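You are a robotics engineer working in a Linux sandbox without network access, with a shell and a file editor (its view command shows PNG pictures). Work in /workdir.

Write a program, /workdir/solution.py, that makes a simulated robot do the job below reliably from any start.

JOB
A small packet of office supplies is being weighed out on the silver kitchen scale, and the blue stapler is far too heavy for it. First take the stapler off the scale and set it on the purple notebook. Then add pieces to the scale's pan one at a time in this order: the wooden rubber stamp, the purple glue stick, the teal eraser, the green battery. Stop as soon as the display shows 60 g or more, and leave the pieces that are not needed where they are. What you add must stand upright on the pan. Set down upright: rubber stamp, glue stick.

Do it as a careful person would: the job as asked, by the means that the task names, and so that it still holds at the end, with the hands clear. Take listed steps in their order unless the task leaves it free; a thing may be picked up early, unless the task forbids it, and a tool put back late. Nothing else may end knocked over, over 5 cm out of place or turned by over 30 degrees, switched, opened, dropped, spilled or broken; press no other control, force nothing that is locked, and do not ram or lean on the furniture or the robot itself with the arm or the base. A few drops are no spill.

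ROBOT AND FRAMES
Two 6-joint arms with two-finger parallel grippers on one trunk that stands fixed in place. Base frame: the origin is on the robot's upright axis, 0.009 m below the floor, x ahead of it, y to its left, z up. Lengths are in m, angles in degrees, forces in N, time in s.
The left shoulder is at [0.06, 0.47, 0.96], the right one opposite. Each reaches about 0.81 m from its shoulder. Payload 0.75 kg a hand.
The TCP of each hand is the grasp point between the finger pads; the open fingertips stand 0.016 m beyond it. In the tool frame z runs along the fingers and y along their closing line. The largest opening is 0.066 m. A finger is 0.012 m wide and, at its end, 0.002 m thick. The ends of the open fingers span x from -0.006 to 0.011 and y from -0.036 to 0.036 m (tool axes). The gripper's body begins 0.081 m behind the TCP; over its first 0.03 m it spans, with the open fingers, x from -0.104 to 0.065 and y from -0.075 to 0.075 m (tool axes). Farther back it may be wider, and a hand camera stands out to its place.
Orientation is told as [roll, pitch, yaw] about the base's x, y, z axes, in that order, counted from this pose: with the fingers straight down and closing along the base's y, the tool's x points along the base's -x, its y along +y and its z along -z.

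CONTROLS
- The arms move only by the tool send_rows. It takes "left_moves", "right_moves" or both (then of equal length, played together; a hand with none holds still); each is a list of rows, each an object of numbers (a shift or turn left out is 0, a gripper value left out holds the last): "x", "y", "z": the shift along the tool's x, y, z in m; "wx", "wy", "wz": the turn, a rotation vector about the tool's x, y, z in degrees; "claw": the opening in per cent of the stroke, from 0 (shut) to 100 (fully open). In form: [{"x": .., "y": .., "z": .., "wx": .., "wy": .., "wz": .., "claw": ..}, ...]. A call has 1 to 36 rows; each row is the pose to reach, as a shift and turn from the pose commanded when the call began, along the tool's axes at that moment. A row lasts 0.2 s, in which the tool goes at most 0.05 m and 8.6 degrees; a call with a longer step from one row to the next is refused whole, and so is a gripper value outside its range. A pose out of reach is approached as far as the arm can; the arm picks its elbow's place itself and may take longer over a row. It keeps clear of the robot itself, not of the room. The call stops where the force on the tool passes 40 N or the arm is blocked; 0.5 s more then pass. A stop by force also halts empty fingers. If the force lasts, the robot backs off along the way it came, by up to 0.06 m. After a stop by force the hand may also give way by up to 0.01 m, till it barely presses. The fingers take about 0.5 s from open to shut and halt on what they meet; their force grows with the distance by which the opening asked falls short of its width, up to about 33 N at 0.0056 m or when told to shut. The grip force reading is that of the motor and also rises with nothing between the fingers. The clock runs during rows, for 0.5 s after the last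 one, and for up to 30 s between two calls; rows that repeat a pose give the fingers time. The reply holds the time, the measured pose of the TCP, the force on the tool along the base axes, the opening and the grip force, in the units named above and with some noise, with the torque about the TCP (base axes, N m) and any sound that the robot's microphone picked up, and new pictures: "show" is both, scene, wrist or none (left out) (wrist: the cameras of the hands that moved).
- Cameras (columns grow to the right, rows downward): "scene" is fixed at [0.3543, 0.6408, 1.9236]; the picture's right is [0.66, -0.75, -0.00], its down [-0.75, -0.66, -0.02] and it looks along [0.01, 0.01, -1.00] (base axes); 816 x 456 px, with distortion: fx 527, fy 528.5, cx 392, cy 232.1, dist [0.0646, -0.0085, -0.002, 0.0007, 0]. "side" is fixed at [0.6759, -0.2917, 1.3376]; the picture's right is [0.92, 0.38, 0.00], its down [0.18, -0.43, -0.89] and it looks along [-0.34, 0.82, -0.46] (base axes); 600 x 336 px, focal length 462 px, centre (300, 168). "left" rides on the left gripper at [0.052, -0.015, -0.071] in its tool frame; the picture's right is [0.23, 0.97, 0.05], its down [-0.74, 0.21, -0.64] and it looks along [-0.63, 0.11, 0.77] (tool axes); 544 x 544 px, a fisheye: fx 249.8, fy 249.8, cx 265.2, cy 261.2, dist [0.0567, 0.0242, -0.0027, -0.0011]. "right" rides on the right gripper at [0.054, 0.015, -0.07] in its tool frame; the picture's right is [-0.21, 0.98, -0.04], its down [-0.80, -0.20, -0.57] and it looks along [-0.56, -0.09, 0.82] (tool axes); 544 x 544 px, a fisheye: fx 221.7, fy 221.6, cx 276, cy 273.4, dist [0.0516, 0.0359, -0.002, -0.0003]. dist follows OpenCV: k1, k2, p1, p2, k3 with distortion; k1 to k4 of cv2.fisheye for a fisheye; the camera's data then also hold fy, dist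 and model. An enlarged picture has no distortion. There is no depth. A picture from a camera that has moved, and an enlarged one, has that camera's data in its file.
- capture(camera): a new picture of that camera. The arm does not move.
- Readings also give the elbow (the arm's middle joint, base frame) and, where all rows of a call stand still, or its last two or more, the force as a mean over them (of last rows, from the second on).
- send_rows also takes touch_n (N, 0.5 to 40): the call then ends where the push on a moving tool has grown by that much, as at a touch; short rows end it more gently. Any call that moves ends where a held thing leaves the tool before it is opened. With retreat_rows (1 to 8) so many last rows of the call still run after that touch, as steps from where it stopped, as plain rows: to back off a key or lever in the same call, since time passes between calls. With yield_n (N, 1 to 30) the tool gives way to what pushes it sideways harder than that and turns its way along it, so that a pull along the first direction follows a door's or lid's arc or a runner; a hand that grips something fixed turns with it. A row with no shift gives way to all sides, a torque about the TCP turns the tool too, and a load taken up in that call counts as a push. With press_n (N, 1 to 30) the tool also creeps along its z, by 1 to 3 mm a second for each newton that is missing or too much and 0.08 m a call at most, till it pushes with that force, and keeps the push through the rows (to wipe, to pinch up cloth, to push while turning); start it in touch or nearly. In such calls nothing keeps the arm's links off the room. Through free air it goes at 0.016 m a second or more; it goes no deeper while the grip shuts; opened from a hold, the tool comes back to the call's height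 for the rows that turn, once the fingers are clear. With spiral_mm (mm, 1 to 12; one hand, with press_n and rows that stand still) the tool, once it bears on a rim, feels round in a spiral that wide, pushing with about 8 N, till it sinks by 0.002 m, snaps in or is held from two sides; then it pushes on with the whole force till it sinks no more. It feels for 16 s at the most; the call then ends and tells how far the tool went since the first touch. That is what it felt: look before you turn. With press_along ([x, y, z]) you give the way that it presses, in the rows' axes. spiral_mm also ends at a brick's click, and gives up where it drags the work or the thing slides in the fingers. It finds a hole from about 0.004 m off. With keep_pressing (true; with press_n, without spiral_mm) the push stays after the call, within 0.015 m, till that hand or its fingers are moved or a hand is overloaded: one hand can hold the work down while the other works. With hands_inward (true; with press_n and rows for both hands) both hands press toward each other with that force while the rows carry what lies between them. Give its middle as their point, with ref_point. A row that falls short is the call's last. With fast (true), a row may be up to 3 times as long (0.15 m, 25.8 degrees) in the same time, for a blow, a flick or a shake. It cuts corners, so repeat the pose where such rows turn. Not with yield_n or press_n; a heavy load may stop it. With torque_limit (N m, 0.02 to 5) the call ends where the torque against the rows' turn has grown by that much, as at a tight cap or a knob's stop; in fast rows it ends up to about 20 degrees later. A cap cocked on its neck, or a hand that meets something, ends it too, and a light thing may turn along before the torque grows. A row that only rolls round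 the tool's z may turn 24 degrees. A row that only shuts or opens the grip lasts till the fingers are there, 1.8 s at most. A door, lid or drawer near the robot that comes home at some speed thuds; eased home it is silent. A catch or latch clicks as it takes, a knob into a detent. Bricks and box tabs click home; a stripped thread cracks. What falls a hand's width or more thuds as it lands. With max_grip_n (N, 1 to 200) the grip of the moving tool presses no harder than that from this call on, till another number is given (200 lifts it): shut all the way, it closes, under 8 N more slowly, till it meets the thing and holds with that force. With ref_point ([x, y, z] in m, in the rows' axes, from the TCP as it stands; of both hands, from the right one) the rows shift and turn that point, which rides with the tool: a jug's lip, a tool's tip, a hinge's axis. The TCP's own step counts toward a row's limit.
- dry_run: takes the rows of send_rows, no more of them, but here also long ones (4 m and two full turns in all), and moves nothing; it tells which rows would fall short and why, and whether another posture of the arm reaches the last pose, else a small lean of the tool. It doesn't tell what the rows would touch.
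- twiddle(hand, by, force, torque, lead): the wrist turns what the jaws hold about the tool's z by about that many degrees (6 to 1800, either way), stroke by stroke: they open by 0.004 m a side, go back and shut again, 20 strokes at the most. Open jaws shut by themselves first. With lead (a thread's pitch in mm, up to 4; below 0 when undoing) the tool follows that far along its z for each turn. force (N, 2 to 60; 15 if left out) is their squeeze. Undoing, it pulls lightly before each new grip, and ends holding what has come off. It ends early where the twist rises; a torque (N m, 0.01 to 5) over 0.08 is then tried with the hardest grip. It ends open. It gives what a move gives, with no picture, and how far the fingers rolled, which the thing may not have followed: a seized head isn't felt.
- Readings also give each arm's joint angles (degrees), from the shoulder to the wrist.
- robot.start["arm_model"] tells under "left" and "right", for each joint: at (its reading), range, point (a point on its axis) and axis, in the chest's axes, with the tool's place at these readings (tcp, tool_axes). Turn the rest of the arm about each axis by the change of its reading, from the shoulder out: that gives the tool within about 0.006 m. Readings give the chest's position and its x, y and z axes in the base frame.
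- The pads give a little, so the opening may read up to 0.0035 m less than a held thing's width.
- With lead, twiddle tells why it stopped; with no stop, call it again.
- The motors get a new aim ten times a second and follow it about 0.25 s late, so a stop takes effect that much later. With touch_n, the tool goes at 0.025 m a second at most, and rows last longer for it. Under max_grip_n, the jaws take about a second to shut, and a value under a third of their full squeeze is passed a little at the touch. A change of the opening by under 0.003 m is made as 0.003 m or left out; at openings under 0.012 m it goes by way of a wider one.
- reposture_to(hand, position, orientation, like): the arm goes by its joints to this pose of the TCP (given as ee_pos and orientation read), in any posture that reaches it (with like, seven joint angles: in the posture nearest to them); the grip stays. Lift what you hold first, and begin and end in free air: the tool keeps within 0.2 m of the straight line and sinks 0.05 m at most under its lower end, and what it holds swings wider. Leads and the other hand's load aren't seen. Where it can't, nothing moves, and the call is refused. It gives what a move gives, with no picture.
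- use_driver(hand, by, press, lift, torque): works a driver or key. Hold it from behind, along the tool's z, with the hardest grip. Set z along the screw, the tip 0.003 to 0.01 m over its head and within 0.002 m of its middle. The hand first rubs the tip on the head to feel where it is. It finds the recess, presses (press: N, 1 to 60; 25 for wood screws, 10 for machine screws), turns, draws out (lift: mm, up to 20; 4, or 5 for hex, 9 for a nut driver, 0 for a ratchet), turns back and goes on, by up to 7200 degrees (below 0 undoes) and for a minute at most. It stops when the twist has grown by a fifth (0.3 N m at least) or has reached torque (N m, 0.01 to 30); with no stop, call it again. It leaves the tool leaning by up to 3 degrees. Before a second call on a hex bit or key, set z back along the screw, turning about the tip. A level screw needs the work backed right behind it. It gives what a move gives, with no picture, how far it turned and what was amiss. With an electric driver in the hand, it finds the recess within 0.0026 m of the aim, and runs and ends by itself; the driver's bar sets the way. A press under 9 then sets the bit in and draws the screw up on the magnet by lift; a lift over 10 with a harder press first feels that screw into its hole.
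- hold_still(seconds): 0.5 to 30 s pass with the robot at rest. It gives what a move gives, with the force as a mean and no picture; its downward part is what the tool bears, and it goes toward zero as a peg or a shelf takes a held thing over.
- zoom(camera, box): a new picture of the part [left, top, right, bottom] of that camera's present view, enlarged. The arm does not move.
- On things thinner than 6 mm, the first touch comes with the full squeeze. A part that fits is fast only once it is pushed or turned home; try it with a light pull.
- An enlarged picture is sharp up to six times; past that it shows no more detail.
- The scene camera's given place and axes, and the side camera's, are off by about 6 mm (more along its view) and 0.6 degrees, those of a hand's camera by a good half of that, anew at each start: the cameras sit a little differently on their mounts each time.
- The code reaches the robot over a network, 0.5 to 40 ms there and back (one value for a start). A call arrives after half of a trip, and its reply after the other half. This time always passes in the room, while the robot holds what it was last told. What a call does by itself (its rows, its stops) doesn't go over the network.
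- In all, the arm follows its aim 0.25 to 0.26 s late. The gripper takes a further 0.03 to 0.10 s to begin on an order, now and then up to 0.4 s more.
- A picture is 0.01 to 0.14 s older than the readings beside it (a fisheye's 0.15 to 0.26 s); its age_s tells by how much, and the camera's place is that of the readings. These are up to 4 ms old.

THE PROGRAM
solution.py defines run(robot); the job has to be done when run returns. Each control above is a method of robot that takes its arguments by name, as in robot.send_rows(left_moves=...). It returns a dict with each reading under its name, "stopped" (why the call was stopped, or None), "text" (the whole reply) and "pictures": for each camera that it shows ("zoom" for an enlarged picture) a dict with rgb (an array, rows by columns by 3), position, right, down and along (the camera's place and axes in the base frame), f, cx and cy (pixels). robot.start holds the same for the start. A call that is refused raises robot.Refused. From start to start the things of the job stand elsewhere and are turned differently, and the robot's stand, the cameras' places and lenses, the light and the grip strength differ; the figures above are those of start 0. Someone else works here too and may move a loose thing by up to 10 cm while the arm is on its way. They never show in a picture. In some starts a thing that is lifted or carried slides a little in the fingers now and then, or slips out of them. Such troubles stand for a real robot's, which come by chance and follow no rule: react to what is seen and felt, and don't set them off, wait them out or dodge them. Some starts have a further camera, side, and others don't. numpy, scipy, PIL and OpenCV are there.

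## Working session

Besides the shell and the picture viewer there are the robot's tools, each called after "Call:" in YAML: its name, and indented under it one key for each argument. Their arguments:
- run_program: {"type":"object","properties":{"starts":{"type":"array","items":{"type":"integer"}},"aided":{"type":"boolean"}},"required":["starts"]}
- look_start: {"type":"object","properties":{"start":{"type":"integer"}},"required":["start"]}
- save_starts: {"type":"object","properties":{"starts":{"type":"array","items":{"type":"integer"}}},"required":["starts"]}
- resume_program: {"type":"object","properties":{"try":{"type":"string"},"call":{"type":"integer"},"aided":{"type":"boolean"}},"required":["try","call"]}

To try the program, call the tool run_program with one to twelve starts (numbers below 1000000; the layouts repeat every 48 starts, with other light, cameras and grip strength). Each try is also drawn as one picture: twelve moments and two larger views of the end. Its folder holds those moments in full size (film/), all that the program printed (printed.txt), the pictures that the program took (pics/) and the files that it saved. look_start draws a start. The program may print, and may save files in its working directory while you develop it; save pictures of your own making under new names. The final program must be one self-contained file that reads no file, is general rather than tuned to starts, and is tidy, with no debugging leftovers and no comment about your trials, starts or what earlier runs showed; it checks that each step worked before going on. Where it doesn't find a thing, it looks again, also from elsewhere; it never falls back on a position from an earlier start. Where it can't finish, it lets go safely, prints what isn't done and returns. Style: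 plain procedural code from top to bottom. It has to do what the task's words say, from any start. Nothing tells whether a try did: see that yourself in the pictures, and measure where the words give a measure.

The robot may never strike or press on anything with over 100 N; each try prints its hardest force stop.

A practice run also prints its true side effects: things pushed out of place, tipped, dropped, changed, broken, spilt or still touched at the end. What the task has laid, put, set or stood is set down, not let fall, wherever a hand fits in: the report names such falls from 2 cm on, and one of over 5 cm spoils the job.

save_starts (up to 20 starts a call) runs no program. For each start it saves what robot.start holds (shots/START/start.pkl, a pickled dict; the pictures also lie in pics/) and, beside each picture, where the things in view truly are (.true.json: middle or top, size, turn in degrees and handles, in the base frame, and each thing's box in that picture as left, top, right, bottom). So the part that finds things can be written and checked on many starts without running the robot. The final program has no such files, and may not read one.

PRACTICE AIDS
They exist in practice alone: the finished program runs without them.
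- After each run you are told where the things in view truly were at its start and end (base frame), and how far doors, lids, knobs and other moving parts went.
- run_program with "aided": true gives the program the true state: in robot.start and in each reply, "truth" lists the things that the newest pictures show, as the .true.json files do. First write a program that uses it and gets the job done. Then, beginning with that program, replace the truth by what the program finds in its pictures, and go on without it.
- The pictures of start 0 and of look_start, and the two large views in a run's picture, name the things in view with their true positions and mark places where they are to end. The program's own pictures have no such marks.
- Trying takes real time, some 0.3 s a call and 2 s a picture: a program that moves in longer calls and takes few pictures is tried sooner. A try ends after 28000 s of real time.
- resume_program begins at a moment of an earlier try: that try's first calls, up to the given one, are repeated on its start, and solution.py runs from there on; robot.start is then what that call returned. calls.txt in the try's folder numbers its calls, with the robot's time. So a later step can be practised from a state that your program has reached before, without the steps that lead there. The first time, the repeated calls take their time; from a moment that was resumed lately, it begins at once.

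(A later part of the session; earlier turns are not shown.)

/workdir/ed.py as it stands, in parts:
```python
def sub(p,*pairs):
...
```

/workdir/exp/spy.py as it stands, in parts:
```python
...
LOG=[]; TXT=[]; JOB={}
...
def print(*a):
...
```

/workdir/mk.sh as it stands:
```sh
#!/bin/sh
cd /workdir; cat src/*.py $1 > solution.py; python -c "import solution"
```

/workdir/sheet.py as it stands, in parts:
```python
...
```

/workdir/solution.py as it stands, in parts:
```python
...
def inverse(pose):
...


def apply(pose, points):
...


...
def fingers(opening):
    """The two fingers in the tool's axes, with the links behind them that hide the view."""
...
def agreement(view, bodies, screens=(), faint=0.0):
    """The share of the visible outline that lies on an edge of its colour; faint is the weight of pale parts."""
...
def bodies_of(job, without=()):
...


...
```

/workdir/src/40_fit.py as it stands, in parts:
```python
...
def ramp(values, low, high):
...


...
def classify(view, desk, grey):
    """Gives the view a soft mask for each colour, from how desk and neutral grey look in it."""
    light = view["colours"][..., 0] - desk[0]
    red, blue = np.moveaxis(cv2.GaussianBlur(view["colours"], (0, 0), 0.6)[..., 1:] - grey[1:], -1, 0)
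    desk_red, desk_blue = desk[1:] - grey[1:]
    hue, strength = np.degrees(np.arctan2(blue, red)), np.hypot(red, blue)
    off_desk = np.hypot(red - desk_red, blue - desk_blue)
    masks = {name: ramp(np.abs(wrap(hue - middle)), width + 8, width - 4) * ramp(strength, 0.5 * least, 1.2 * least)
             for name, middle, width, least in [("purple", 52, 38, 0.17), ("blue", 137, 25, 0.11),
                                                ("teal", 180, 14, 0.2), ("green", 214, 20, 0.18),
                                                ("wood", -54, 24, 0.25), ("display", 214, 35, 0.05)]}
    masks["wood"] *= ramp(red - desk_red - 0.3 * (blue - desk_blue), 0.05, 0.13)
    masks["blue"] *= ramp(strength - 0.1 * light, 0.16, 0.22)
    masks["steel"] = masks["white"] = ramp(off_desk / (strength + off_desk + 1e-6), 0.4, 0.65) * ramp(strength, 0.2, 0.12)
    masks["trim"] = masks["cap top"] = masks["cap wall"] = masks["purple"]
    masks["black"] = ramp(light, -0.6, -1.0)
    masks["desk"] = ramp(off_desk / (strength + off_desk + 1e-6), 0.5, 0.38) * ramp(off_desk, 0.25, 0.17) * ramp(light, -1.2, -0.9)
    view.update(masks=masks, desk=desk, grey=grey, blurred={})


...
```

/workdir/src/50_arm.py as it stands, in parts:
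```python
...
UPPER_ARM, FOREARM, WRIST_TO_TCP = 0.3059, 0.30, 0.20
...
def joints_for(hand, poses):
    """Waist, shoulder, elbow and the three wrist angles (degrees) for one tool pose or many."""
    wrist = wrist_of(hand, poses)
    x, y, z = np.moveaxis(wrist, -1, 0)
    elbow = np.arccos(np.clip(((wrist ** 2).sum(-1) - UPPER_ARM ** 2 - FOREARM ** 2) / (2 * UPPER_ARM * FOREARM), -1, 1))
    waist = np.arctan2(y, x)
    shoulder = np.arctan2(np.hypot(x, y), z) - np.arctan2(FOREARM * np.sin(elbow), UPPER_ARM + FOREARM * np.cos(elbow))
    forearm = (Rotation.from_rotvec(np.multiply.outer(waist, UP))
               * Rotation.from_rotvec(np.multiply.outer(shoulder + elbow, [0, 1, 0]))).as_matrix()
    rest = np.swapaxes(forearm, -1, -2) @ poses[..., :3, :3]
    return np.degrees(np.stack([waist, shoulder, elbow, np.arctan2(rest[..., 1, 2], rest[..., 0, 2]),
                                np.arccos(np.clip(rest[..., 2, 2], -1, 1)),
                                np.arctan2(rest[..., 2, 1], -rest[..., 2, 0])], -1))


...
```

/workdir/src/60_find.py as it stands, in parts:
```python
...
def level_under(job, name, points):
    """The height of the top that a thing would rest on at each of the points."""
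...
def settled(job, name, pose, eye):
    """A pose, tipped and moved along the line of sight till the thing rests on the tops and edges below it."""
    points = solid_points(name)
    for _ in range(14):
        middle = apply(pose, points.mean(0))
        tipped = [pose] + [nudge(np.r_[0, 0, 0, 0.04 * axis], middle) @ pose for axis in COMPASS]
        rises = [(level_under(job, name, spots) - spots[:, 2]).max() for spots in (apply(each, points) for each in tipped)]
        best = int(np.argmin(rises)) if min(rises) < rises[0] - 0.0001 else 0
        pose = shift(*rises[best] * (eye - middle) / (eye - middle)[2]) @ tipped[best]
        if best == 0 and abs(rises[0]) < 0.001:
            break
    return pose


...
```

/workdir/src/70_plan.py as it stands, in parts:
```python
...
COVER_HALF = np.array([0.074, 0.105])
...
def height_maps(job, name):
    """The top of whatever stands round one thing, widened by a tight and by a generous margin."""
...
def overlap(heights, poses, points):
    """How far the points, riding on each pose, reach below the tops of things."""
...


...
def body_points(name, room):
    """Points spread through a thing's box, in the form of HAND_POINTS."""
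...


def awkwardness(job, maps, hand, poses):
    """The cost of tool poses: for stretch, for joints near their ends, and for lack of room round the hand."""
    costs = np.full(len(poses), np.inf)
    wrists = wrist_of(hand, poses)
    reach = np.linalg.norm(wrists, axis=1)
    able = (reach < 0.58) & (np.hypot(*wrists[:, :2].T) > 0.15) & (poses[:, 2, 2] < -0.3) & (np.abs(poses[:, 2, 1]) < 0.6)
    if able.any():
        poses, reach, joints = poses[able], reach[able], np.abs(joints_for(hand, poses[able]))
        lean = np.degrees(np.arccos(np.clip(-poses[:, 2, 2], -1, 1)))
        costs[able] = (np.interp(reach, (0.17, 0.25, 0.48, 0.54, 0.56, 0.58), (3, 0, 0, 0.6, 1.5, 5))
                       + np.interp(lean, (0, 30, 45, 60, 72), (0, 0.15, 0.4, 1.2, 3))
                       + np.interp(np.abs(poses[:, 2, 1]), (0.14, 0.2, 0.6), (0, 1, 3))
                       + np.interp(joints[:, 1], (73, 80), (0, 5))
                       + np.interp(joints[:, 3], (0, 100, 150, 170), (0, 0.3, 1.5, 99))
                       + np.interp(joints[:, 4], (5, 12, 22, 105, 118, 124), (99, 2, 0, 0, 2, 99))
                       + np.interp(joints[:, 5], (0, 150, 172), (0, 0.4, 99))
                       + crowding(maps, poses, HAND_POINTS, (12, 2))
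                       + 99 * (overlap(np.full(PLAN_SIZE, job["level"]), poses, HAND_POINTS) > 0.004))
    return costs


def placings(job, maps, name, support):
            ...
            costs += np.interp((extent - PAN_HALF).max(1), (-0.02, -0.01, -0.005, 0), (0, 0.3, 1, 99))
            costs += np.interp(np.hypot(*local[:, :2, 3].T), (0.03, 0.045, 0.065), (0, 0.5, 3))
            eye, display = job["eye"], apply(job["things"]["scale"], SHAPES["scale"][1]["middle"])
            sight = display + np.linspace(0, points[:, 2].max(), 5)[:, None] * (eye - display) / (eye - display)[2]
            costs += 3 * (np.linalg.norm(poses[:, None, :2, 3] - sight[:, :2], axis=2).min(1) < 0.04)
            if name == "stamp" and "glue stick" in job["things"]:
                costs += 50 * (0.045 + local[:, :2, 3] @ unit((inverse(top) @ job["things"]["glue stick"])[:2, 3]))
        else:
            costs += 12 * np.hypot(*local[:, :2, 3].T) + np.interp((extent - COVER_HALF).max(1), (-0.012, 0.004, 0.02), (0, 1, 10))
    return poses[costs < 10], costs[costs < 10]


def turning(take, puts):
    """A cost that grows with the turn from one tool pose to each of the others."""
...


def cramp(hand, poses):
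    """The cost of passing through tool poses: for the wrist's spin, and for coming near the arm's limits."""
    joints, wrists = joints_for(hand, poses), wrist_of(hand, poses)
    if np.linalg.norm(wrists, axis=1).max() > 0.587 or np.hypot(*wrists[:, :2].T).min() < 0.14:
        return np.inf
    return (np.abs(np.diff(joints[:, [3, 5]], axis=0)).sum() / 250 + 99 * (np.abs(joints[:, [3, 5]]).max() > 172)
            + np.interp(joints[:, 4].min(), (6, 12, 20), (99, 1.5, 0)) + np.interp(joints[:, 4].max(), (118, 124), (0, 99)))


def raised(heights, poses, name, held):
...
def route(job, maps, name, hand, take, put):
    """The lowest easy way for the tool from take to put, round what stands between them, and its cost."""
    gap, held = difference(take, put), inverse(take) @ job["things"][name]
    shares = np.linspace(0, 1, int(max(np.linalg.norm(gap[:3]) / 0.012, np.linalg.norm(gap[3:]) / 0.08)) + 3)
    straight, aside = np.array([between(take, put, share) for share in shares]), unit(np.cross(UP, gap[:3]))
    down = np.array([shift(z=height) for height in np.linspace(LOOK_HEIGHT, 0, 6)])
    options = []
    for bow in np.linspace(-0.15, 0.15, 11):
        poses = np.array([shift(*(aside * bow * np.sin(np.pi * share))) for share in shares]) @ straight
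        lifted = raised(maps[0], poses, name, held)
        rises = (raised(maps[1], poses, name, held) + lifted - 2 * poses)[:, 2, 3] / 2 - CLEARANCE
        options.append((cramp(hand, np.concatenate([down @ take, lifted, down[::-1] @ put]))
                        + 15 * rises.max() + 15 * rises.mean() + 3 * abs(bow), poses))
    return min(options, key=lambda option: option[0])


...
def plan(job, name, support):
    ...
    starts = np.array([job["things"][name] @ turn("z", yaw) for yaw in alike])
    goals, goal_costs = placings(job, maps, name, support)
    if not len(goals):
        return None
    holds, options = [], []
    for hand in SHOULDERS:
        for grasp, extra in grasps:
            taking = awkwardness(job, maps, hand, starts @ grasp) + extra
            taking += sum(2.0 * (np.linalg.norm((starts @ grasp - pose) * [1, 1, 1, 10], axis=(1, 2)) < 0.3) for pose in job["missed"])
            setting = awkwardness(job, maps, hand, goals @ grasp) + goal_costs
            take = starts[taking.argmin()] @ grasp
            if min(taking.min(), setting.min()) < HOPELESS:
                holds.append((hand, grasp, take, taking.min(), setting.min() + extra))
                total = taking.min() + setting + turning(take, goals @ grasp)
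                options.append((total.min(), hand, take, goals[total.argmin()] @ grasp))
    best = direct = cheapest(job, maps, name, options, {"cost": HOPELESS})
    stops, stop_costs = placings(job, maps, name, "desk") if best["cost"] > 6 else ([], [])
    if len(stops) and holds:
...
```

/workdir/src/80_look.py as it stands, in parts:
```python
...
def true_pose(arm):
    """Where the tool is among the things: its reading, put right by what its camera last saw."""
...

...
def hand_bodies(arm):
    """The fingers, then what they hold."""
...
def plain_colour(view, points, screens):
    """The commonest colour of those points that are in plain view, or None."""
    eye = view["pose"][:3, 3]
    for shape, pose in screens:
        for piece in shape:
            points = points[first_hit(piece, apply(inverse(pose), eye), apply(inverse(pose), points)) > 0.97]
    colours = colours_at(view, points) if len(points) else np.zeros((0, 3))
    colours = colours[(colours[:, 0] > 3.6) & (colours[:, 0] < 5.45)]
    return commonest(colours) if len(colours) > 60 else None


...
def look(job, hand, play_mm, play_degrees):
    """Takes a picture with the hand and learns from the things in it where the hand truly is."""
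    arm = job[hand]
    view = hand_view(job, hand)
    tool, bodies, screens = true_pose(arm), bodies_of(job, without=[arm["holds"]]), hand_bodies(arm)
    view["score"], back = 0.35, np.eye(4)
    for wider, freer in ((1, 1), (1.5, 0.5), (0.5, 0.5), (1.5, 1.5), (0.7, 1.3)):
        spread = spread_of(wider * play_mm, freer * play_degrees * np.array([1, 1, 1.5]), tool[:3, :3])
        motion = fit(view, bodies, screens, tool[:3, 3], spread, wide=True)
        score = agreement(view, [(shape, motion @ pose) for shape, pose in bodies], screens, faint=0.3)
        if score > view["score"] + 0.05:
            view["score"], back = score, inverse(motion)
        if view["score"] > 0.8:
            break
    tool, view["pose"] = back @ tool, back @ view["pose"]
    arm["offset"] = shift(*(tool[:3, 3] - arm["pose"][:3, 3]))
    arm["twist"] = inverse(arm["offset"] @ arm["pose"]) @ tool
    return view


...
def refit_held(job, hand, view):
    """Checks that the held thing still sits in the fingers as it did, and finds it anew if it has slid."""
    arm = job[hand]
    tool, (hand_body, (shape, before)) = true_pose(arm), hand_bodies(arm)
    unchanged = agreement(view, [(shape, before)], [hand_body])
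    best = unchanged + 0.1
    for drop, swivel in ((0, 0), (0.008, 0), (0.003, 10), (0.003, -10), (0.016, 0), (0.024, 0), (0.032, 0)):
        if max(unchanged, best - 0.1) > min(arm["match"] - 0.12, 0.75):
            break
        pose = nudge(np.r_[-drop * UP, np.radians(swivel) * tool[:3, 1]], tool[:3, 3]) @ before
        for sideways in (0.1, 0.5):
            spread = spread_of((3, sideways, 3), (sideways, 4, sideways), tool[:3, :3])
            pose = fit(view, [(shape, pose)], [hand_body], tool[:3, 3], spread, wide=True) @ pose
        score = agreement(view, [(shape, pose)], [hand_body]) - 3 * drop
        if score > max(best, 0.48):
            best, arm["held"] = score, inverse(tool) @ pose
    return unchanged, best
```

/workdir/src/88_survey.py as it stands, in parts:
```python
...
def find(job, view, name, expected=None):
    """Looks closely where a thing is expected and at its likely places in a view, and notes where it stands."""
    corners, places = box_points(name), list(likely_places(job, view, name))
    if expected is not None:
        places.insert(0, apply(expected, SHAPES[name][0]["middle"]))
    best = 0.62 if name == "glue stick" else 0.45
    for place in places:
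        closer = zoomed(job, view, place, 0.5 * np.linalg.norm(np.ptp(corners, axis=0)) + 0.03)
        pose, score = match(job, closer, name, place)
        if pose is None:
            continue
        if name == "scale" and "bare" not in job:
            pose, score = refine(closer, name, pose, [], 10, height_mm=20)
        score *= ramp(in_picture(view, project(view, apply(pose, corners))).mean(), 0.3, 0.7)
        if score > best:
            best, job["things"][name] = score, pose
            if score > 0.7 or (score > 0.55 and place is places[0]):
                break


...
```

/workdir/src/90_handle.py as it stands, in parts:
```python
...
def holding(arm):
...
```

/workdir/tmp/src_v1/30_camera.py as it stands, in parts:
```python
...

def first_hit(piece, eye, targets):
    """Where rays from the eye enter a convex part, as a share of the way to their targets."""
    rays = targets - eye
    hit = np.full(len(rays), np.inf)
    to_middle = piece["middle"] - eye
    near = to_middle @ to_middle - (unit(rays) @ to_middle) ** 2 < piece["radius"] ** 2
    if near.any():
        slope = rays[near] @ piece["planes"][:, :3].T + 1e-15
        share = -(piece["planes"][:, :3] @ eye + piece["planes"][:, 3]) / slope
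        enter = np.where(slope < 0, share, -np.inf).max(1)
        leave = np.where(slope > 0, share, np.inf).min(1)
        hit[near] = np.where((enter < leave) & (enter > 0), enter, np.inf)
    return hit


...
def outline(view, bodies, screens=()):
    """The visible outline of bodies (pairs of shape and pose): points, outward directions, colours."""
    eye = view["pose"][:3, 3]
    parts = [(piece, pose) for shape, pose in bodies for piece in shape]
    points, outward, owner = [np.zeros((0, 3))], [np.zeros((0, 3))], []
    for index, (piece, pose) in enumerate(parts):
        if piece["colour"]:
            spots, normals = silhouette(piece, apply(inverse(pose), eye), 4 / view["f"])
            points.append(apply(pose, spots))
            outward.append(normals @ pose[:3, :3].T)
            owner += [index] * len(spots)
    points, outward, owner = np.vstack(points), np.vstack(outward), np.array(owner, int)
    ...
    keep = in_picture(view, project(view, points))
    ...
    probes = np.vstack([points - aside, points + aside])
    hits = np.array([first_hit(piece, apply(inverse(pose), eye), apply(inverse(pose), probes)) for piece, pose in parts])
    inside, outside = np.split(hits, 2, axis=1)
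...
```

```bash
cd /workdir && cat src/90_handle.py src/95_run.py exp/spy.py; cat tmp/rematch.py; ls runs | tail -30
```

```text
# ---------------------------------------------------------------- taking, carrying and setting down

WIDTHS = {"stapler": 0.030, "stamp": 0.027, "glue stick": 0.022, "eraser": 0.021, "battery": 0.013}


def holding(arm):
    return arm["opening"] > 0.5 * WIDTHS[arm["holds"]]


def squeezed(name, pose, grasp, tool):
    """A thing's pose once the jaws have centred it and, if its sides are flat, squared it."""
    across, point = unit(tool[:3, 1] * [1, 1, 0]), apply(pose, grasp[:3, 3])
    side = max([*pose[:3, :3].T, *-pose[:3, :3].T], key=lambda axis: axis @ across)
    askew = np.cross(side, across)[2] if name in ("stapler", "eraser") else 0.0
    return nudge(np.r_[across * ((tool[:3, 3] - point) @ across), askew * UP], point) @ pose


def over(pose, height):
    """A tool pose raised in the plane between its fingers."""
    return shift(*height * unit(UP - pose[2, 1] * pose[:3, 1])) @ pose


def take(job, name, way):
    """Steers the open hand onto a thing by its camera and grips it. Tells whether it holds it."""
    hand, grasp = way["hand"], inverse(way["held"])
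    arm = job[hand]
    if not swing(job, hand, as_read(arm, over(way["route"][0], LOOK_HEIGHT))):
        return False
    for height, play in ((0.06, (8, 3)), (0.022, (3, 1.5)), (0, (2, 1))):
        pose = sight(job, hand, look(job, hand, *play), name)
        if pose is None:
            return False
        if not move(job, hand, [as_read(arm, over(pose @ grasp, height))], 0.01, 0.004 if height else 0.002):
            return False
    # A stapler on its side is gripped from lid to base, and so gently that it doesn't staple.
    width, newtons = (0.051, 16) if name == "stapler" and tilt(pose) > 45 else (WIDTHS[name], 200)
    if not grip(job, hand, 0, newtons) or abs(arm["opening"] - width) > 0.007:
        return False
    pose = squeezed(name, pose, grasp, true_pose(arm))
    arm.update(holds=name, held=inverse(true_pose(arm)) @ pose)
    view = look(job, hand, 2, 1)
    pose, arm["match"] = refine(view, name, pose, hand_bodies(arm)[:1], 1.5)
    arm["held"] = inverse(true_pose(arm)) @ pose
    return True


def righted(job, way):
    """The tool's pose at the route's end, changed so that the thing stands as planned however it sits in the fingers."""
    arm, put = job[way["hand"]], way["route"][-1]
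    wanted, actual = put @ way["held"], put @ arm["held"]
    lean = Rotation.align_vectors([UP], [actual[:3, :3] @ wanted[2, :3]])[0].as_rotvec()
    shares = np.linspace(1, 0, 6)
    poses = np.array([nudge(np.r_[(wanted - actual)[:3, 3], share * lean], actual[:3, 3]) @ put for share in shares])
    costs = np.minimum(awkwardness(job, way["maps"], way["hand"], poses), 200) + 100 * (1 - shares) * np.linalg.norm(lean)
    return poses[costs.argmin()]


def carry(job, name, way):
    """Lifts the thing a little and carries it along its route, watching how it sits. Gives the last view, or None."""
    hand, count = way["hand"], len(way["route"])
    arm = job[hand]
    for leg in [[0]] + np.array_split(np.arange(count), count // 7 + 1):
        change = inverse(way["route"][-1]) @ righted(job, way)
        poses = way["route"] @ np.array([between(np.eye(4), change, share) for share in np.linspace(0, 1, count)])
        poses = raised(way["maps"][0], poses, name, arm["held"])[leg]
        if not move(job, hand, [as_read(arm, pose) for pose in poses], 0.014, 0.005) or not holding(arm):
            return None
        view = look(job, hand, 3, 1.5)
        refit_held(job, hand, view)
    return view


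def lower(job, hand, goal):
    """Sinks in small steps over a goal till the held thing bears, then takes the strain off the arm."""
    arm, stalls = job[hand], 0
    bias = bias_of(hand, arm)
    for _ in range(40):
        height = arm["pose"][2, 3]
        if not glide(job, hand, [shift(z=height - 0.004 - goal[2, 3]) @ goal], 0.003):
            return
        stalls = stalls + 1 if height - arm["pose"][2, 3] < 0.0015 else 0
        if stalls >= (1 if height < goal[2, 3] + 0.005 else 2) or height < goal[2, 3] - 0.03:
            break
    arm.update(sense=np.zeros(6), load=0.0)
    send(job, hand, [aim_for(hand, arm, joints_for(hand, arm["pose"]), bias)] * 2)


def set_down(job, way):
    """Brings the held thing down at the route's end, standing straight."""
    hand = way["hand"]
    arm = job[hand]
    for _ in range(3):
        goal = as_read(arm, shift(z=0.01) @ righted(job, way))
        gap = difference(arm["pose"], goal)
        if np.linalg.norm(gap[:3]) < 0.004 and np.linalg.norm(gap[3:]) < 0.03:
            break
        move(job, hand, [goal], 0.006, 0.003)
        if not holding(arm):
            return
        refit_held(job, hand, look(job, hand, 2, 1))
    lower(job, hand, as_read(arm, righted(job, way)))


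def let_go(job, hand):
    """Opens the hand and takes it straight up."""
    arm = job[hand]
    for _ in range(3):
        if arm["opening"] < FULL_OPENING - 0.004:
            grip(job, hand, 100)
    if arm["holds"]:
        job["things"][arm["holds"]] = true_pose(arm) @ arm["held"]
    arm.update(holds=None, load=0.0)
    glide(job, hand, [shift(z=0.07) @ arm["pose"]], 0.01)


def put_down_here(job, hand):
    """Sets whatever a hand holds down on what is below it."""
    arm = job[hand]
    if arm["holds"] and holding(arm):
        gap = overlap(height_maps(job, arm["holds"])[0], (true_pose(arm) @ arm["held"])[None], body_points(arm["holds"], 0))
        lower(job, hand, shift(z=gap[0]) @ arm["pose"])


def transfer(job, name, support):
    """One go at bringing a thing to its support. Tells whether there was a way to try."""
    way, job["fallen"] = plan(job, name, support), None
    if way is None:
        return False
    hand = way["hand"]
    park(job)
    if take(job, name, way):
        view = carry(job, name, way)
        if view and way["direct"] and sight(job, hand, view, support) is None:
            job["missed"].append(way["route"][0])
            way["route"] = way["route"][::-1]
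            view = carry(job, name, way)
        if view:
            set_down(job, way)
            job["halted"] += [] if way["direct"] else [name]
        else:
            job["fallen"] = name
            put_down_here(job, hand)
    else:
        job["missed"].append(way["route"][0])
        job[hand].update(offset=np.eye(4), twist=np.eye(4))
    let_go(job, hand)
    return True


# ---------------------------------------------------------------- the job


def begin(robot):
    job = {"robot": robot, "things": {}, "missed": [], "halted": [], "fallen": None, "level": 0.75, "left": {}, "right": {}}
    note(job, robot.start)
    for hand in SHOULDERS:
        job[hand].update(sense=SUNK, load=0.0, offset=np.eye(4), twist=np.eye(4), holds=None)
        guess_aim(hand, job[hand])
    camera = robot.start["pictures"]["scene"]
    job["eye"] = np.array(camera["position"])
    job["parking"] = int(shadow(job["eye"], job["eye"] + camera["along"], job["level"])[1] > 0.25)
    return job


def stands_on(job, name, support):
    """Whether a thing is well on the notebook, or upright and wholly on the scale's pan."""
    if name not in job["things"]:
        return False
    top, half = (PAN, PAN_HALF + 0.002) if support == "scale" else (COVER, COVER_HALF + 0.02)
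    pose = inverse(job["things"][support] @ top) @ job["things"][name]
    return (np.abs(apply(pose, CORNERS[name])[:, :2]) < half).all() and (support != "scale" or tilt(pose) < 10)


def work(job):
    """Looks, does the first step that is not done, and looks again. Gives what is left undone, or None."""
    steps, weights = [("stapler", "notebook")], [0]
    for _ in range(16):
        needed = SUPPORTS + [name for name, _ in steps]
        if not survey(job, needed):
            return "can't find the " + ", ".join(name for name in needed if name not in job["things"])
        to_do = [step for step in steps if step[0] == job["fallen"] or not stands_on(job, *step)]
        if not to_do:
            weights.append(weigh(job, weights[-1]))
            if weights[-1] is None:
                return "can't read the display"
            print(f"The display shows {weights[-1]} g.")
            if weights[-1] >= ENOUGH:
                return None
            if len(steps) > len(PIECES):
                return "all pieces together weigh too little"
            steps.append((PIECES[len(steps) - 1], "scale"))
        name, support = to_do[0] if to_do else steps[-1]
        if name in job["things"] and not transfer(job, name, support) and not stands_on(job, name, support):
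            return f"there is no way to bring the {name} onto the {support}"
    return f"the {name} does not stand on the {support}"


def run(robot):
    job = begin(robot)
    try:
        undone = work(job)
    except robot.Refused as refusal:
        undone = f"a call was refused ({refusal})"
        for hand in SHOULDERS:
            if job[hand]["holds"]:
                put_down_here(job, hand)
                let_go(job, hand)
    park(job)
    print(f"The packet is not weighed out: {undone}." if undone else "Done.")


import pickle, traceback
LOG=[]; TXT=[]; JOB={}
def say(*a): TXT.append('%3d '%len(LOG)+' '.join(str(x) for x in a))
def mm(v): return (np.asarray(v)*1000).round().astype(int)
class Spy:
    def __init__(s,r): s.r=r; s.start=r.start; s.Refused=r.Refused; s.tag=''
    def __getattr__(s,n):
        def f(**k):
            r=getattr(s.r,n)(**k); LOG.append((s.tag,n,k,r))
            if r.get('stopped') or 'out of reach' in r['text']: print('STOP',len(LOG)-1,s.tag,(r['stopped'] or 'reach')[:40]); say('STOP',r['stopped'])
            return r
        return f
def snap(job):
    return {'things':dict(job['things']),'level':job['level'],'left':dict(job['left']),'right':dict(job['right'])}
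def hook(name,after=None,tag=False):
    f=globals()[name]
    def g(*a,**k):
        if tag: old=JOB['spy'].tag; JOB['spy'].tag=name
        before=snap(a[0]) if name in('look','refit_held') else None
        r=f(*a,**k)
        if before: LOG[-1][3]['before_'+name]=before; LOG[-1][3]['args_'+name]=a[1:] if name=='look' else None
        if tag: JOB['spy'].tag=old
        if after: after(r,*a)
        return r
    globals()[name]=g
def _look(v,job,h,*a):
    LOG[-1][3].update(state=snap(job),view={k:v[k] for k in('pose','desk','grey','score')}); arm=job[h]
    say('look',h[0],'%.2f'%v['score'],mm(arm['offset'][:3,3]),np.degrees(difference(np.eye(4),arm['twist'])[3:]).round().astype(int))
def _refit(r,job,h,v):
    LOG[-1][3].update(state=snap(job)); arm=job[h]; Q=true_pose(arm)@arm['held']; d=difference(LOG[-1][3]['before_refit_held'][h]['held'],arm['held'])
    TXT[-1]+=' held %.2f %.2f/%.2f tilt %.0f h %.0f o %.1f'%(arm['match'],*r,tilt(Q),1000*(Q[2,3]-job['level']),1000*arm['opening'])+(' SLID %s %s'%(mm(d[:3]),np.degrees(d[3:]).round()) if np.abs(d).max()>1e-6 else '')
    if arm['holds']:
        sup='notebook' if arm['holds']=='stapler' else 'scale'; B=[(SHAPES[sup],job['things'][sup])]; S=hand_bodies(arm)+bodies_of(job,[sup,arm['holds']])
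        TXT[-1]+=' sup %.2f/%d'%(agreement(v,B,S),len(outline(v,B,S)[0]))
    if np.abs(d).max()>1e-6: JOB['line'].append('s%.0f/%.0f'%(1000*np.linalg.norm(d[:3]),np.degrees(np.linalg.norm(d[3:]))))
def _refine(r,v,n,*a): JOB['last']=r[1]
def _sight(r,job,h,v,n): TXT[-1]+=' sight %s %.2f %s'%(n,JOB['last'],None if r is None else mm((r-job['things'][n])[:2,3]))
def _survey(r,job,needed):
    LOG[-1][3].update(survey=snap(job),clutter=job.get('clutter'),bare=job.get('bare'),scene={k:job['scene'][k] for k in('desk','grey')})
    say('survey',r,'L%.3f'%job['level'],JOB.pop('sc',''),' '.join('%s%s%s'%(n[:5],mm(p[:2,3]),'' if tilt(p)<9 else 'L') for n,p in job['things'].items()))
def _match(r,job,v,n,pl): JOB['sc']=JOB.get('sc','')+'%s%.0f '%(n[0]+n[3],100*r[1]); LOG[-1][3].update(match=(n,pl,r))
def _plan(b,job,n,sup):
    say('PLAN',n,b and '%s c%.1f lean %.0f to %s'%(b['hand'],b['cost'],180-tilt(b['route'][0]),mm((b['route'][-1]@b['held'])[:3,3])))
    JOB['line'].append('%s %s'%(n[:5],b and '%s%.0f'%(b['hand'][0],b['cost'])))
def _flag(name):
    def f(r,*a):
        if not r: say('FAIL',name); JOB['line'].append('X%s@%d'%(name,len(LOG)))
    return f
def _lower(r,job,h,goal): g=1000*(job[h]['pose'][2,3]-goal[2,3]); say('lowered gap %.1f'%g); JOB['line'].append('g%.0f'%g)
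hook('look',_look); hook('refit_held',_refit); hook('refine',_refine); hook('sight',_sight); hook('survey',_survey,True); hook('match',_match); hook('plan',_plan)
hook('take',_flag('take'),True); hook('carry',_flag('carry'),True); hook('set_down',None,True); hook('lower',_lower,True); hook('let_go',None,True); hook('park',None,True)
hook('view_from_hand',lambda r,*a: JOB['line'].append('HANDVIEW'),True)
hook('weigh',lambda r,*a: (say('weigh',r),JOB['line'].append('=%s |'%r)),True)
_run=run; _print=print
def print(*a):
    if not str(a[0]).startswith('The display'): JOB['line'].append(' '.join(map(str,a)))
def run(robot):
    if 'scene' not in (robot.start.get('pictures') or {}): robot.start['pictures']=robot.capture(camera='scene')['pictures']
    JOB.update(spy=Spy(robot),line=[]); LOG.append(('start','start',{},robot.start))
    try: _run(JOB['spy'])
    finally:
        _print(' '.join(JOB['line'])); open('trace.txt','w').write('\n'.join(TXT)); pickle.dump(LOG,open('log.pkl','wb'))
from dev import *
import sys
name=sys.argv[1]
for d in sorted(glob.glob('runs/'+sys.argv[2])):
    L=pickle.load(open(d+'/log.pkl','rb')); out=[]; n=0
    for i,(t,m,k,r) in enumerate(L):
        if 'survey' in r: out.append('|'); n+=1
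        if n>5: break
        if r.get('match',[0])[0]!=name: continue
        S=next(x[3] for x in L[i:] if 'survey' in x[3]); job=dict(S['survey']); order=list(SHAPES); job['things']={a:b for a,b in job['things'].items() if order.index(a)<order.index(name)}
        z=make_view(r['pictures']['zoom']); classify(z,**S['scene']); p,sc=match(job,z,name,r['match'][1])
        if p is not None: out.append('%d:%.0f%s'%(i+1,100*sc,'L'*int(tilt(p)>9)))
    print(d[5:],' '.join(out))
012_start116
012_start117
012_start118
012_start119
012_start120
012_start121
012_start122
012_start123
013_start124
013_start125
013_start126
013_start127
013_start128
013_start129
013_start130
013_start131
014_start124
015_start132
015_start133
015_start134
015_start135
016_start136
016_start137
016_start138
016_start139
017_start124
018_start140
018_start141
019_start142
019_start143
```

```bash
cd /workdir && ./mk.sh exp/spy.py && cat dev.py && (time python -c "exec(open('tmp/rematch.py').read())" stamp '01[25]_*') 2>&1 | tail -30
```

```text
import pickle, json, glob, numpy as np
def load(i):
    s=pickle.load(open(f'/workdir/shots/{i}/start.pkl','rb'))
    T={}
    for f in sorted(glob.glob(f'/workdir/shots/{i}/pics/*.true.json')):
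        for t in json.load(open(f))['things']:
            T.setdefault(t['name'],t)
    return s,T
import cv2
from sheet import sheet
np.set_printoptions(precision=3,suppress=True,linewidth=200)
for _f in sorted(glob.glob('/workdir/src/*.py')): exec(compile(open(_f).read(),_f,'exec'))
NAMES={'kitchen scale':'scale','notebook':'notebook','stapler':'stapler','rubber stamp':'stamp','glue stick':'glue stick','eraser':'eraser','battery':'battery'}
def true_poses(T):
    out={}
    for k,n in NAMES.items():
        if k not in T: continue
        t=T[k]; P=shift(*t['centre'][:2],t['foot_top_z'][0])@turn('z',t['yaw'])
        if n=='battery': P=shift(*t['centre'])@turn('z',t['yaw'])@turn('x',90)@shift(z=-.025)
        if n=='notebook': P=P@shift(x=.0035)
        out[n]=P
    if 'scale' not in out and 'stapler' in out: out['scale']=out['stapler']@shift(y=-.018,z=-.018)
    return out
def draw(view,bodies,screens=(),img=None,col=(0,255,255),k=1):
    if img is None: img=cv2.resize(np.ascontiguousarray(view['rgb'][...,::-1]),None,fx=k,fy=k,interpolation=cv2.INTER_CUBIC)
    P,N,C=outline(view,bodies,screens)
    for u in project(view,P): cv2.circle(img,tuple((((u+.5)*k-.5)*16).astype(int).tolist()),16,col,-1,cv2.LINE_AA,4)
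    return img
012_start116 8:100 | 47:100 | 89:72 | 131:74 |
012_start117 8:98 | 48:99 | 88:82 | 130:82 |
012_start118 8:100 | 45:100 | 84:100 | 119:100 |
012_start119 8:78 | 47:78 | 89:96 | 124:94 |
012_start120 8:100 | 50:100 | 92:73 | 133:74 |
012_start121 8:75 | 48:71 | 89:64 | 125:64 |
012_start122 8:98 | 44:99 | 90:76 | 130:77 |
012_start123 9:100 | 50:100 | 88:95 | 123:94 |
015_start132 8:100 | 37:95 | 73:96 | 100:33L 101:81L | 136:75L | 177:95 |
015_start133 8:77 | 27:77 | 43:77 | 70:78 | 109:78 | 136:77 |
015_start134 8:100 | 39:96 | 74:68 | 110:58 | 140:59 | 184:59 |
015_start135 9:100 | 37:100 | 68:100 | 99:83L | 142:100 | 166:100 |

real	0m29.491s
user	0m45.325s
sys	0m0.799s
```

```bash
cd /workdir && (time python -c "exec(open('tmp/rematch.py').read())" 'glue stick' '01[25]_*') 2>&1 | tail -30
```

```text
012_start116 9:97 | 48:96 | 90:98 | 132:97 |
012_start117 9:97 | 49:97 | 89:96 | 131:96 |
012_start118 9:94 | 46:96 | 85:96 | 120:100 |
012_start119 9:98 | 48:98 | 90:99 | 125:96 |
012_start120 9:91 | 51:88 | 93:89 | 134:94 |
012_start121 9:63L | 49:56L 50:66L 51:97 | 90:97 | 126:97 |
012_start122 9:92 | 45:92 | 91:92 | 131:98 |
012_start123 10:93 | 51:93 | 89:94 | 124:95 |
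015_start132 9:94 | 38:94 | 74:94 | 102:94 | 137:96 | 178:95 |
015_start133 9:97 | 28:96 | 44:95 | 71:96 | 110:95 | 137:96 |
015_start134 9:99 | 40:98 | 75:97 | 111:98 | 142:98L | 185:96L |
015_start135 10:98 | 38:98 | 69:98 | 100:100 | 143:99 | 167:98 |

real	0m47.959s
user	0m47.842s
sys	0m0.250s
```

```bash
cd /workdir && (time python -c "exec(open('tmp/rematch.py').read())" 'stapler' '01[25]_*') 2>&1 | tail -30
```

```text
012_start116 7:89 | 46:96 | 88:95 | 130:97 |
012_start117 7:98 | 47:96 | 87:95 | 129:94 |
012_start118 7:95 | 44:95 | 83:95 | 118:95 |
012_start119 7:100 | 46:85 | 88:86 | 123:84 |
012_start120 7:77 | 49:91 | 91:95 | 132:96 |
012_start121 7:100 | 47:64 | 88:75 | 124:72 |
012_start122 7:100 | 43:88 | 89:87 | 129:87 |
012_start123 8:98 | 49:98 | 87:97 | 122:98 |
015_start132 7:89 | 36:93 | 72:90 | 99:90 | 135:90 | 176:93 |
015_start133 7:93 | 23:86 24:75 25:0L | 40:84 41:75 42:87 | 69:77 | 108:64 | 135:60 |
015_start134 7:97 | 38:89 | 73:92 | 109:91 | 139:88 | 183:83 |
015_start135 8:98 | 36:44L | 67:98 | 97:98 | 141:99 | 165:99 |

real	0m22.667s
user	0m33.420s
sys	0m0.301s
```

```bash
cd /workdir && grep -n survey runs/012_start121/trace.txt; cat tmp/rem2.py; cat show.py
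```

```text
1: 11 survey True L0.755 sl95 ne100 sp100 sm75 ge63 es70 bt55  scale[519  32] noteb[425 252] stapl[537  36] stamp[329  89] glue [851 219]L erase[355 -53] batte[ 466 -136]
14: 53 survey True L0.755 sl99 ne99 sp80 sm71 ge56 ge66 ge97 es68 bt63  scale[519  32] noteb[425 252] stapl[427 249] stamp[329  90] glue [ 408 -171] erase[355 -53] batte[ 475 -139]
28: 92 survey True L0.755 sl98 ne99 sp76 sm64 ge97 es69 bt59  scale[519  32] noteb[425 252] stapl[428 251] stamp[545  70] glue [ 408 -171] erase[355 -53] batte[ 465 -136]
41:128 survey True L0.755 sl98 ne99 sp73 sm64 ge97 es67 bt55  scale[519  32] noteb[425 252] stapl[428 251] stamp[545  70] glue [531   5] erase[355 -53] batte[ 466 -136]
from dev import *
import sys,time
ims=[];lab=[]
for a in sys.argv[1:]:
    run,name,idx=a.split(':'); name=next(n for n in SHAPES if n.startswith(name)); d=sorted(glob.glob(f'runs/*{run}'))[-1]; L=pickle.load(open(d+'/log.pkl','rb')); idx=int(idx)
    S=L[idx-1][3]; r=max((x[3] for x in L[max(idx-13,0):idx] if x[3].get('match',[0])[0]==name),key=lambda r:r['match'][2][1])
    job=dict(S['survey']); order=list(SHAPES); job['things']={a:b for a,b in job['things'].items() if order.index(a)<order.index(name)}
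    z=make_view(r['pictures']['zoom']); classify(z,**S['scene']); t=time.time(); p,sc=match(job,z,name,r['match'][1]); t=time.time()-t
    im=draw(z,[(SHAPES[name],p)]); H,W=im.shape[:2]; ims.append(im[:,(W-H)//2:(W+H)//2]); lab.append('%s %.2f>%.2f t%.0f'%(a,r['match'][2][1],sc,tilt(p)))
    job=dict(S['survey'],clutter=S['clutter'],bare=S['bare'],missed=[],halted=[],eye=z['pose'][:3,3]); job['things'][name]=p; t1=time.time(); b=plan(job,name,'notebook' if name=='stapler' else 'scale')
    print(lab[-1],'%.1fs plan %.1fs'%(t,time.time()-t1),b and (b['hand'],round(b['cost'],1),b['direct']))
sheet(ims,'tmp/a.png',4,size=400,labels=lab)
from dev import *
import sys
ims=[];lab=[];cache={}
for a in sys.argv[1:]:
    run,idx=a.split(':'); d=sorted(glob.glob(f'runs/*_start{run}'))[-1]; L=pickle.load(open(d+'/log.pkl','rb'))
    for i in eval('['+idx+']'):
        t,n,k,r=L[i-1]
        if not r.get('pictures'): print('none',i,t,n); continue
        v=make_view(list(r['pictures'].values())[0]); im=np.ascontiguousarray(v['rgb'][...,::-1])
        if 'state' in r:
            job=r['state']; arm=job[k['camera']]; v['pose']=r['view']['pose']
            im=draw(v,hand_bodies(arm),img=draw(v,bodies_of(job,[arm['holds']]),hand_bodies(arm)),col=(0,255,0))
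        elif 'match' in r and r['match'][2][0] is not None:
            im=draw(v,[(SHAPES[r['match'][0]],r['match'][2][0])]); H,W=im.shape[:2]; im=im[:,(W-H)//2:(W+H)//2]
        ims.append(im); lab.append(f'{run}:{i} {t}')
sheet(ims,'tmp/a.png',min(4,len(ims)),size=400 if len(ims)>2 else 700,labels=lab)
```

```bash
cd /workdir && python show.py 121:9,49,50,51
```

```text
(no output)
```

View /workdir/tmp/a.png

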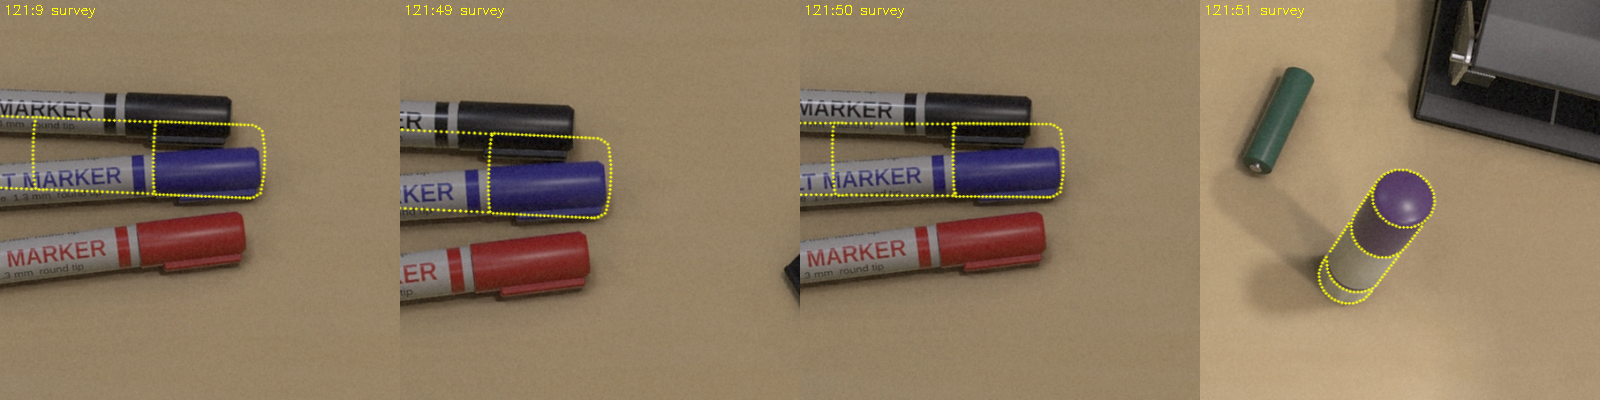

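```bash
cd /workdir && for k in ge sm sp es bt sl ne; do echo -n "$k: "; cat runs/01[0-9]_*/trace.txt | grep survey | grep -o " $k[0-9]*" | sed "s/ $k//" | sort -n | awk '{b=int($1/5)*5; c[b]++} END{for(i=0;i<=100;i+=5) if(c[i]) printf "%d:%d ",i,c[i]; print ""}'; done; grep -H survey runs/01[0-9]_*/trace.txt | grep -E "ge[67][0-9]" | cut -c1-260
```

```text
ge: 0:4 55:3 60:2 65:1 85:6 90:29 95:179 100:7 
sm: 0:12 30:1 50:14 55:9 60:2 65:4 70:15 75:23 80:14 85:13 90:24 95:38 100:76 
sp: 0:2 40:3 45:2 50:1 55:2 60:20 65:5 70:9 75:12 80:13 85:30 90:51 95:72 100:7 
es: 45:2 50:1 55:3 60:12 65:72 70:39 75:6 80:9 85:8 90:12 95:51 100:10 
bt: 0:166 40:7 45:70 50:47 55:30 60:13 65:3 70:5 75:16 80:28 85:18 90:25 95:24 
sl: 0:3 5:3 15:1 20:1 45:1 65:3 70:3 75:3 80:14 85:39 90:36 95:122 100:3 
ne: 50:13 55:2 60:7 65:3 70:26 75:35 80:14 85:11 90:14 95:48 100:56 
runs/012_start121/trace.txt: 11 survey True L0.755 sl95 ne100 sp100 sm75 ge63 es70 bt55  scale[519  32] noteb[425 252] stapl[537  36] stamp[329  89] glue [851 219]L erase[355 -53] batte[ 466 -136]
runs/012_start121/trace.txt: 53 survey True L0.755 sl99 ne99 sp80 sm71 ge56 ge66 ge97 es68 bt63  scale[519  32] noteb[425 252] stapl[427 249] stamp[329  90] glue [ 408 -171] erase[355 -53] batte[ 475 -139]
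runs/016_start138/trace.txt:199 survey True L0.732 sl96 ne100 sp72 sm90 ge0 ge64 es77 bt48 bt49 bt0  scale[491  36] noteb[423 268] stapl[422 267] stamp[532  53] glue [505 106]L erase[304 -57] batte[ 426 -125]L
```

```bash
cd /workdir && cp -r src tmp/src_v2 && cat ed.py && python - <<'EOF'
from ed import *
sub('src/88_survey.py',
 ('    best = 0.62 if name == "glue stick" else 0.45\n','    best = least = 0.62 if name == "glue stick" else 0.45\n'),
 ('            if score > 0.7 or (score > 0.55 and place is places[0]):','            if score > least + (0.1 if place is places[0] else 0.25):'))
sub('src/80_look.py',
 ('    view["score"], back = 0.35, np.eye(4)','    best, back = 0.35, np.eye(4)'),
 ('        if score > view["score"] + 0.05:\n            view["score"], back = score, inverse(motion)\n        if view["score"] > 0.8:','        if score > best + 0.05:\n            best, back = score, inverse(motion)\n        if best > 0.8:'),
 ('    return unchanged, best\n',''))
sub('exp/spy.py',
 ("def _look(v,job,h,*a):\n","def _look(v,job,h,*a):\n    v['score']=agreement(v,bodies_of(job,[job[h]['holds']]),hand_bodies(job[h]),faint=.3)\n"),
 ("def _refit(r,job,h,v):\n","def _refit(r,job,h,v):\n    r=[agreement(v,hand_bodies(a)[1:],hand_bodies(a)[:1]) for a in(LOG[-1][3]['before_refit_held'][h],job[h])]\n"))
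EOF
./mk.sh && awk 'length>120{print FILENAME": "FNR": "length}' src/*.py; python -m pyflakes solution.py 2>&1 | head
```

```text
def sub(p,*pairs):
    s=open(p).read()
    for a,b in pairs:
        assert a in s,(p,a); s=s.replace(a,b)
    open(p,'w').write(s)
def put(p,name,text):
    import re
    s=open(p).read(); a=s.index('def '+name+'('); m=re.search(r'\n\n\n(?=\S)|\n*\Z',s[a:]); s=s[:a]+text.strip('\n')+'\n\n\n'+s[a+m.end():]
    open(p,'w').write(s)
src/30_camera.py: 105: 121
src/40_fit.py: 30: 122
src/40_fit.py: 33: 131
src/50_arm.py: 24: 121
src/60_find.py: 52: 123
src/70_plan.py: 81: 122
src/70_plan.py: 130: 131
src/70_plan.py: 145: 124
src/70_plan.py: 150: 123
src/70_plan.py: 192: 135
src/70_plan.py: 206: 126
src/90_handle.py: 48: 121
src/90_handle.py: 54: 122
src/90_handle.py: 120: 124
src/95_run.py: 5: 124
python3.13: No module named pyflakes
```

```bash
cd /workdir && python - <<'EOF'
from ed import *
sub('src/30_camera.py',
 ('''    hits = np.array([first_hit(piece, apply(inverse(pose), eye), apply(inverse(pose), probes)) for piece, pose in parts])''',
  '''    hits = np.array([first_hit(piece, pose, eye, probes) for piece, pose in parts])'''),
 ('''def first_hit(piece, eye, targets):
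    """Where rays from the eye enter a convex part, as a share of the way to their targets."""
    rays = targets - eye
''','''def first_hit(piece, pose, eye, targets):
    """Where rays from the eye enter a convex part, as a share of the way to their targets."""
    eye = apply(inverse(pose), eye)
    rays = apply(inverse(pose), targets) - eye
'''))
sub('src/80_look.py',
 ('first_hit(piece, apply(inverse(pose), eye), apply(inverse(pose), points))','first_hit(piece, pose, eye, points)'))
sub('src/40_fit.py',
 ('''    off_desk = np.hypot(red - desk_red, blue - desk_blue)
''','''    off_desk = np.hypot(red - desk_red, blue - desk_blue)
    greyness = off_desk / (strength + off_desk + 1e-6)
'''),
 ('ramp(off_desk / (strength + off_desk + 1e-6), 0.4, 0.65)','ramp(greyness, 0.4, 0.65)'),
 ('ramp(off_desk / (strength + off_desk + 1e-6), 0.5, 0.38)','ramp(greyness, 0.5, 0.38)'))
sub('src/50_arm.py',
 ('''    elbow = np.arccos(np.clip(((wrist ** 2).sum(-1) - UPPER_ARM ** 2 - FOREARM ** 2) / (2 * UPPER_ARM * FOREARM), -1, 1))
''','''    stretch = ((wrist ** 2).sum(-1) - UPPER_ARM ** 2 - FOREARM ** 2) / (2 * UPPER_ARM * FOREARM)
    elbow = np.arccos(np.clip(stretch, -1, 1))
'''))
sub('src/60_find.py',
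 ('''        rises = [(level_under(job, name, spots) - spots[:, 2]).max() for spots in (apply(each, points) for each in tipped)]
        best = int(np.argmin(rises)) if min(rises) < rises[0] - 0.0001 else 0
''','''        spots = np.array([apply(each, points) for each in tipped])
        rises = (level_under(job, name, spots) - spots[..., 2]).max(1)
        best = rises.argmin() if rises.min() < rises[0] - 0.0001 else 0
'''))
sub('src/70_plan.py',
 ('''    able = (reach < 0.58) & (np.hypot(*wrists[:, :2].T) > 0.15) & (poses[:, 2, 2] < -0.3) & (np.abs(poses[:, 2, 1]) < 0.6)
''','''    able = (reach < 0.58) & (np.hypot(*wrists[:, :2].T) > 0.15)
    able &= (poses[:, 2, 2] < -0.3) & (np.abs(poses[:, 2, 1]) < 0.6)
'''),
 ('''            costs += 12 * np.hypot(*local[:, :2, 3].T) + np.interp((extent - COVER_HALF).max(1), (-0.012, 0.004, 0.02), (0, 1, 10))
''','''            costs += np.interp((extent - COVER_HALF).max(1), (-0.012, 0.004, 0.02), (0, 1, 10))
            costs += 12 * np.hypot(*local[:, :2, 3].T)
'''),
 ('''            + np.interp(joints[:, 4].min(), (6, 12, 20), (99, 1.5, 0)) + np.interp(joints[:, 4].max(), (118, 124), (0, 99)))
''','''            + np.interp(joints[:, 4].min(), (6, 12, 20), (99, 1.5, 0))
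            + np.interp(joints[:, 4].max(), (118, 124), (0, 99)))
'''),
 ('''            taking += sum(2.0 * (np.linalg.norm((starts @ grasp - pose) * [1, 1, 1, 10], axis=(1, 2)) < 0.3) for pose in job["missed"])
''','''            for missed in job["missed"]:
                taking += 2.0 * (np.linalg.norm((starts @ grasp - missed) * [1, 1, 1, 10], axis=(1, 2)) < 0.3)
'''),
 ('''        options = []
        for halt, (hand, grasp, take, taking, _) in zip(halts, holds):
            total = 3.5 * (1 + job["halted"].count(name)) + taking + halt + stop_costs + onward + turning(take, stops @ grasp)
''','''        options, detour = [], 3.5 * (1 + job["halted"].count(name))
        for halt, (hand, grasp, take, taking, _) in zip(halts, holds):
            total = detour + taking + halt + stop_costs + onward + turning(take, stops @ grasp)
'''))
sub('src/90_handle.py',
 ('''    """The tool's pose at the route's end, changed so that the thing stands as planned however it sits in the fingers."""''',
  '''    """The tool's pose at the route's end under which the thing stands as planned, however it sits in the fingers."""'''),
 ('''    costs = np.minimum(awkwardness(job, way["maps"], way["hand"], poses), 200) + 100 * (1 - shares) * np.linalg.norm(lean)
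    return poses[costs.argmin()]
''','''    costs = np.minimum(awkwardness(job, way["maps"], way["hand"], poses), 200)
    return poses[np.argmin(costs + 100 * (1 - shares) * np.linalg.norm(lean))]
'''),
 ('''    arm = job[hand]
    if arm["holds"] and holding(arm):
        gap = overlap(height_maps(job, arm["holds"])[0], (true_pose(arm) @ arm["held"])[None], body_points(arm["holds"], 0))
''','''    arm, name = job[hand], job[hand]["holds"]
    if name and holding(arm):
        gap = overlap(height_maps(job, name)[0], (true_pose(arm) @ arm["held"])[None], body_points(name, 0))
'''))
sub('src/95_run.py',
 ('''    job = {"robot": robot, "things": {}, "missed": [], "halted": [], "fallen": None, "level": 0.75, "left": {}, "right": {}}
''','''    job = {"robot": robot, "left": {}, "right": {}, "things": {}, "level": 0.75,
           "missed": [], "halted": [], "fallen": None}
'''))
EOF
./mk.sh && awk 'length>120{print FILENAME": "FNR": "length}' src/*.py; python - <<'EOF'
import ast,collections
s=open('/workdir/solution.py').read(); t=ast.parse(s)
loads=collections.Counter(n.id for n in ast.walk(t) if isinstance(n,ast.Name) and isinstance(n.ctx,ast.Load))
for n in t.body:
    names=[]
    if isinstance(n,ast.FunctionDef): names=[n.name]
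    elif isinstance(n,ast.Assign): names=[x.id for tg in n.targets for x in ast.walk(tg) if isinstance(x,ast.Name)]
    elif isinstance(n,(ast.Import,ast.ImportFrom)): names=[a.asname or a.name for a in n.names]
    for x in names:
        if not loads[x]: print('unused global',x)
    if isinstance(n,ast.FunctionDef):
        l={x.id for x in ast.walk(n) if isinstance(x,ast.Name) and isinstance(x.ctx,ast.Load)}
        st={x.id for x in ast.walk(n) if isinstance(x,ast.Name) and isinstance(x.ctx,ast.Store)}|{a.arg for a in n.args.args}
        if st-l-{'_'}: print(n.name,'unused',st-l-{'_'})
import builtins
defined={x.id for x in ast.walk(t) if isinstance(x,ast.Name) and isinstance(x.ctx,ast.Store)}|{x.name for x in ast.walk(t) if isinstance(x,ast.FunctionDef)}|{x.arg for x in ast.walk(t) if isinstance(x,ast.arg)}|{a.asname or a.name for x in ast.walk(t) if isinstance(x,(ast.Import,ast.ImportFrom)) for a in x.names}
print('undefined',set(loads)-defined-set(dir(builtins)))
EOF
./mk.sh exp/spy.py
```

```text
src/70_plan.py: 153: 123
unused global run
undefined {'refusal'}
```

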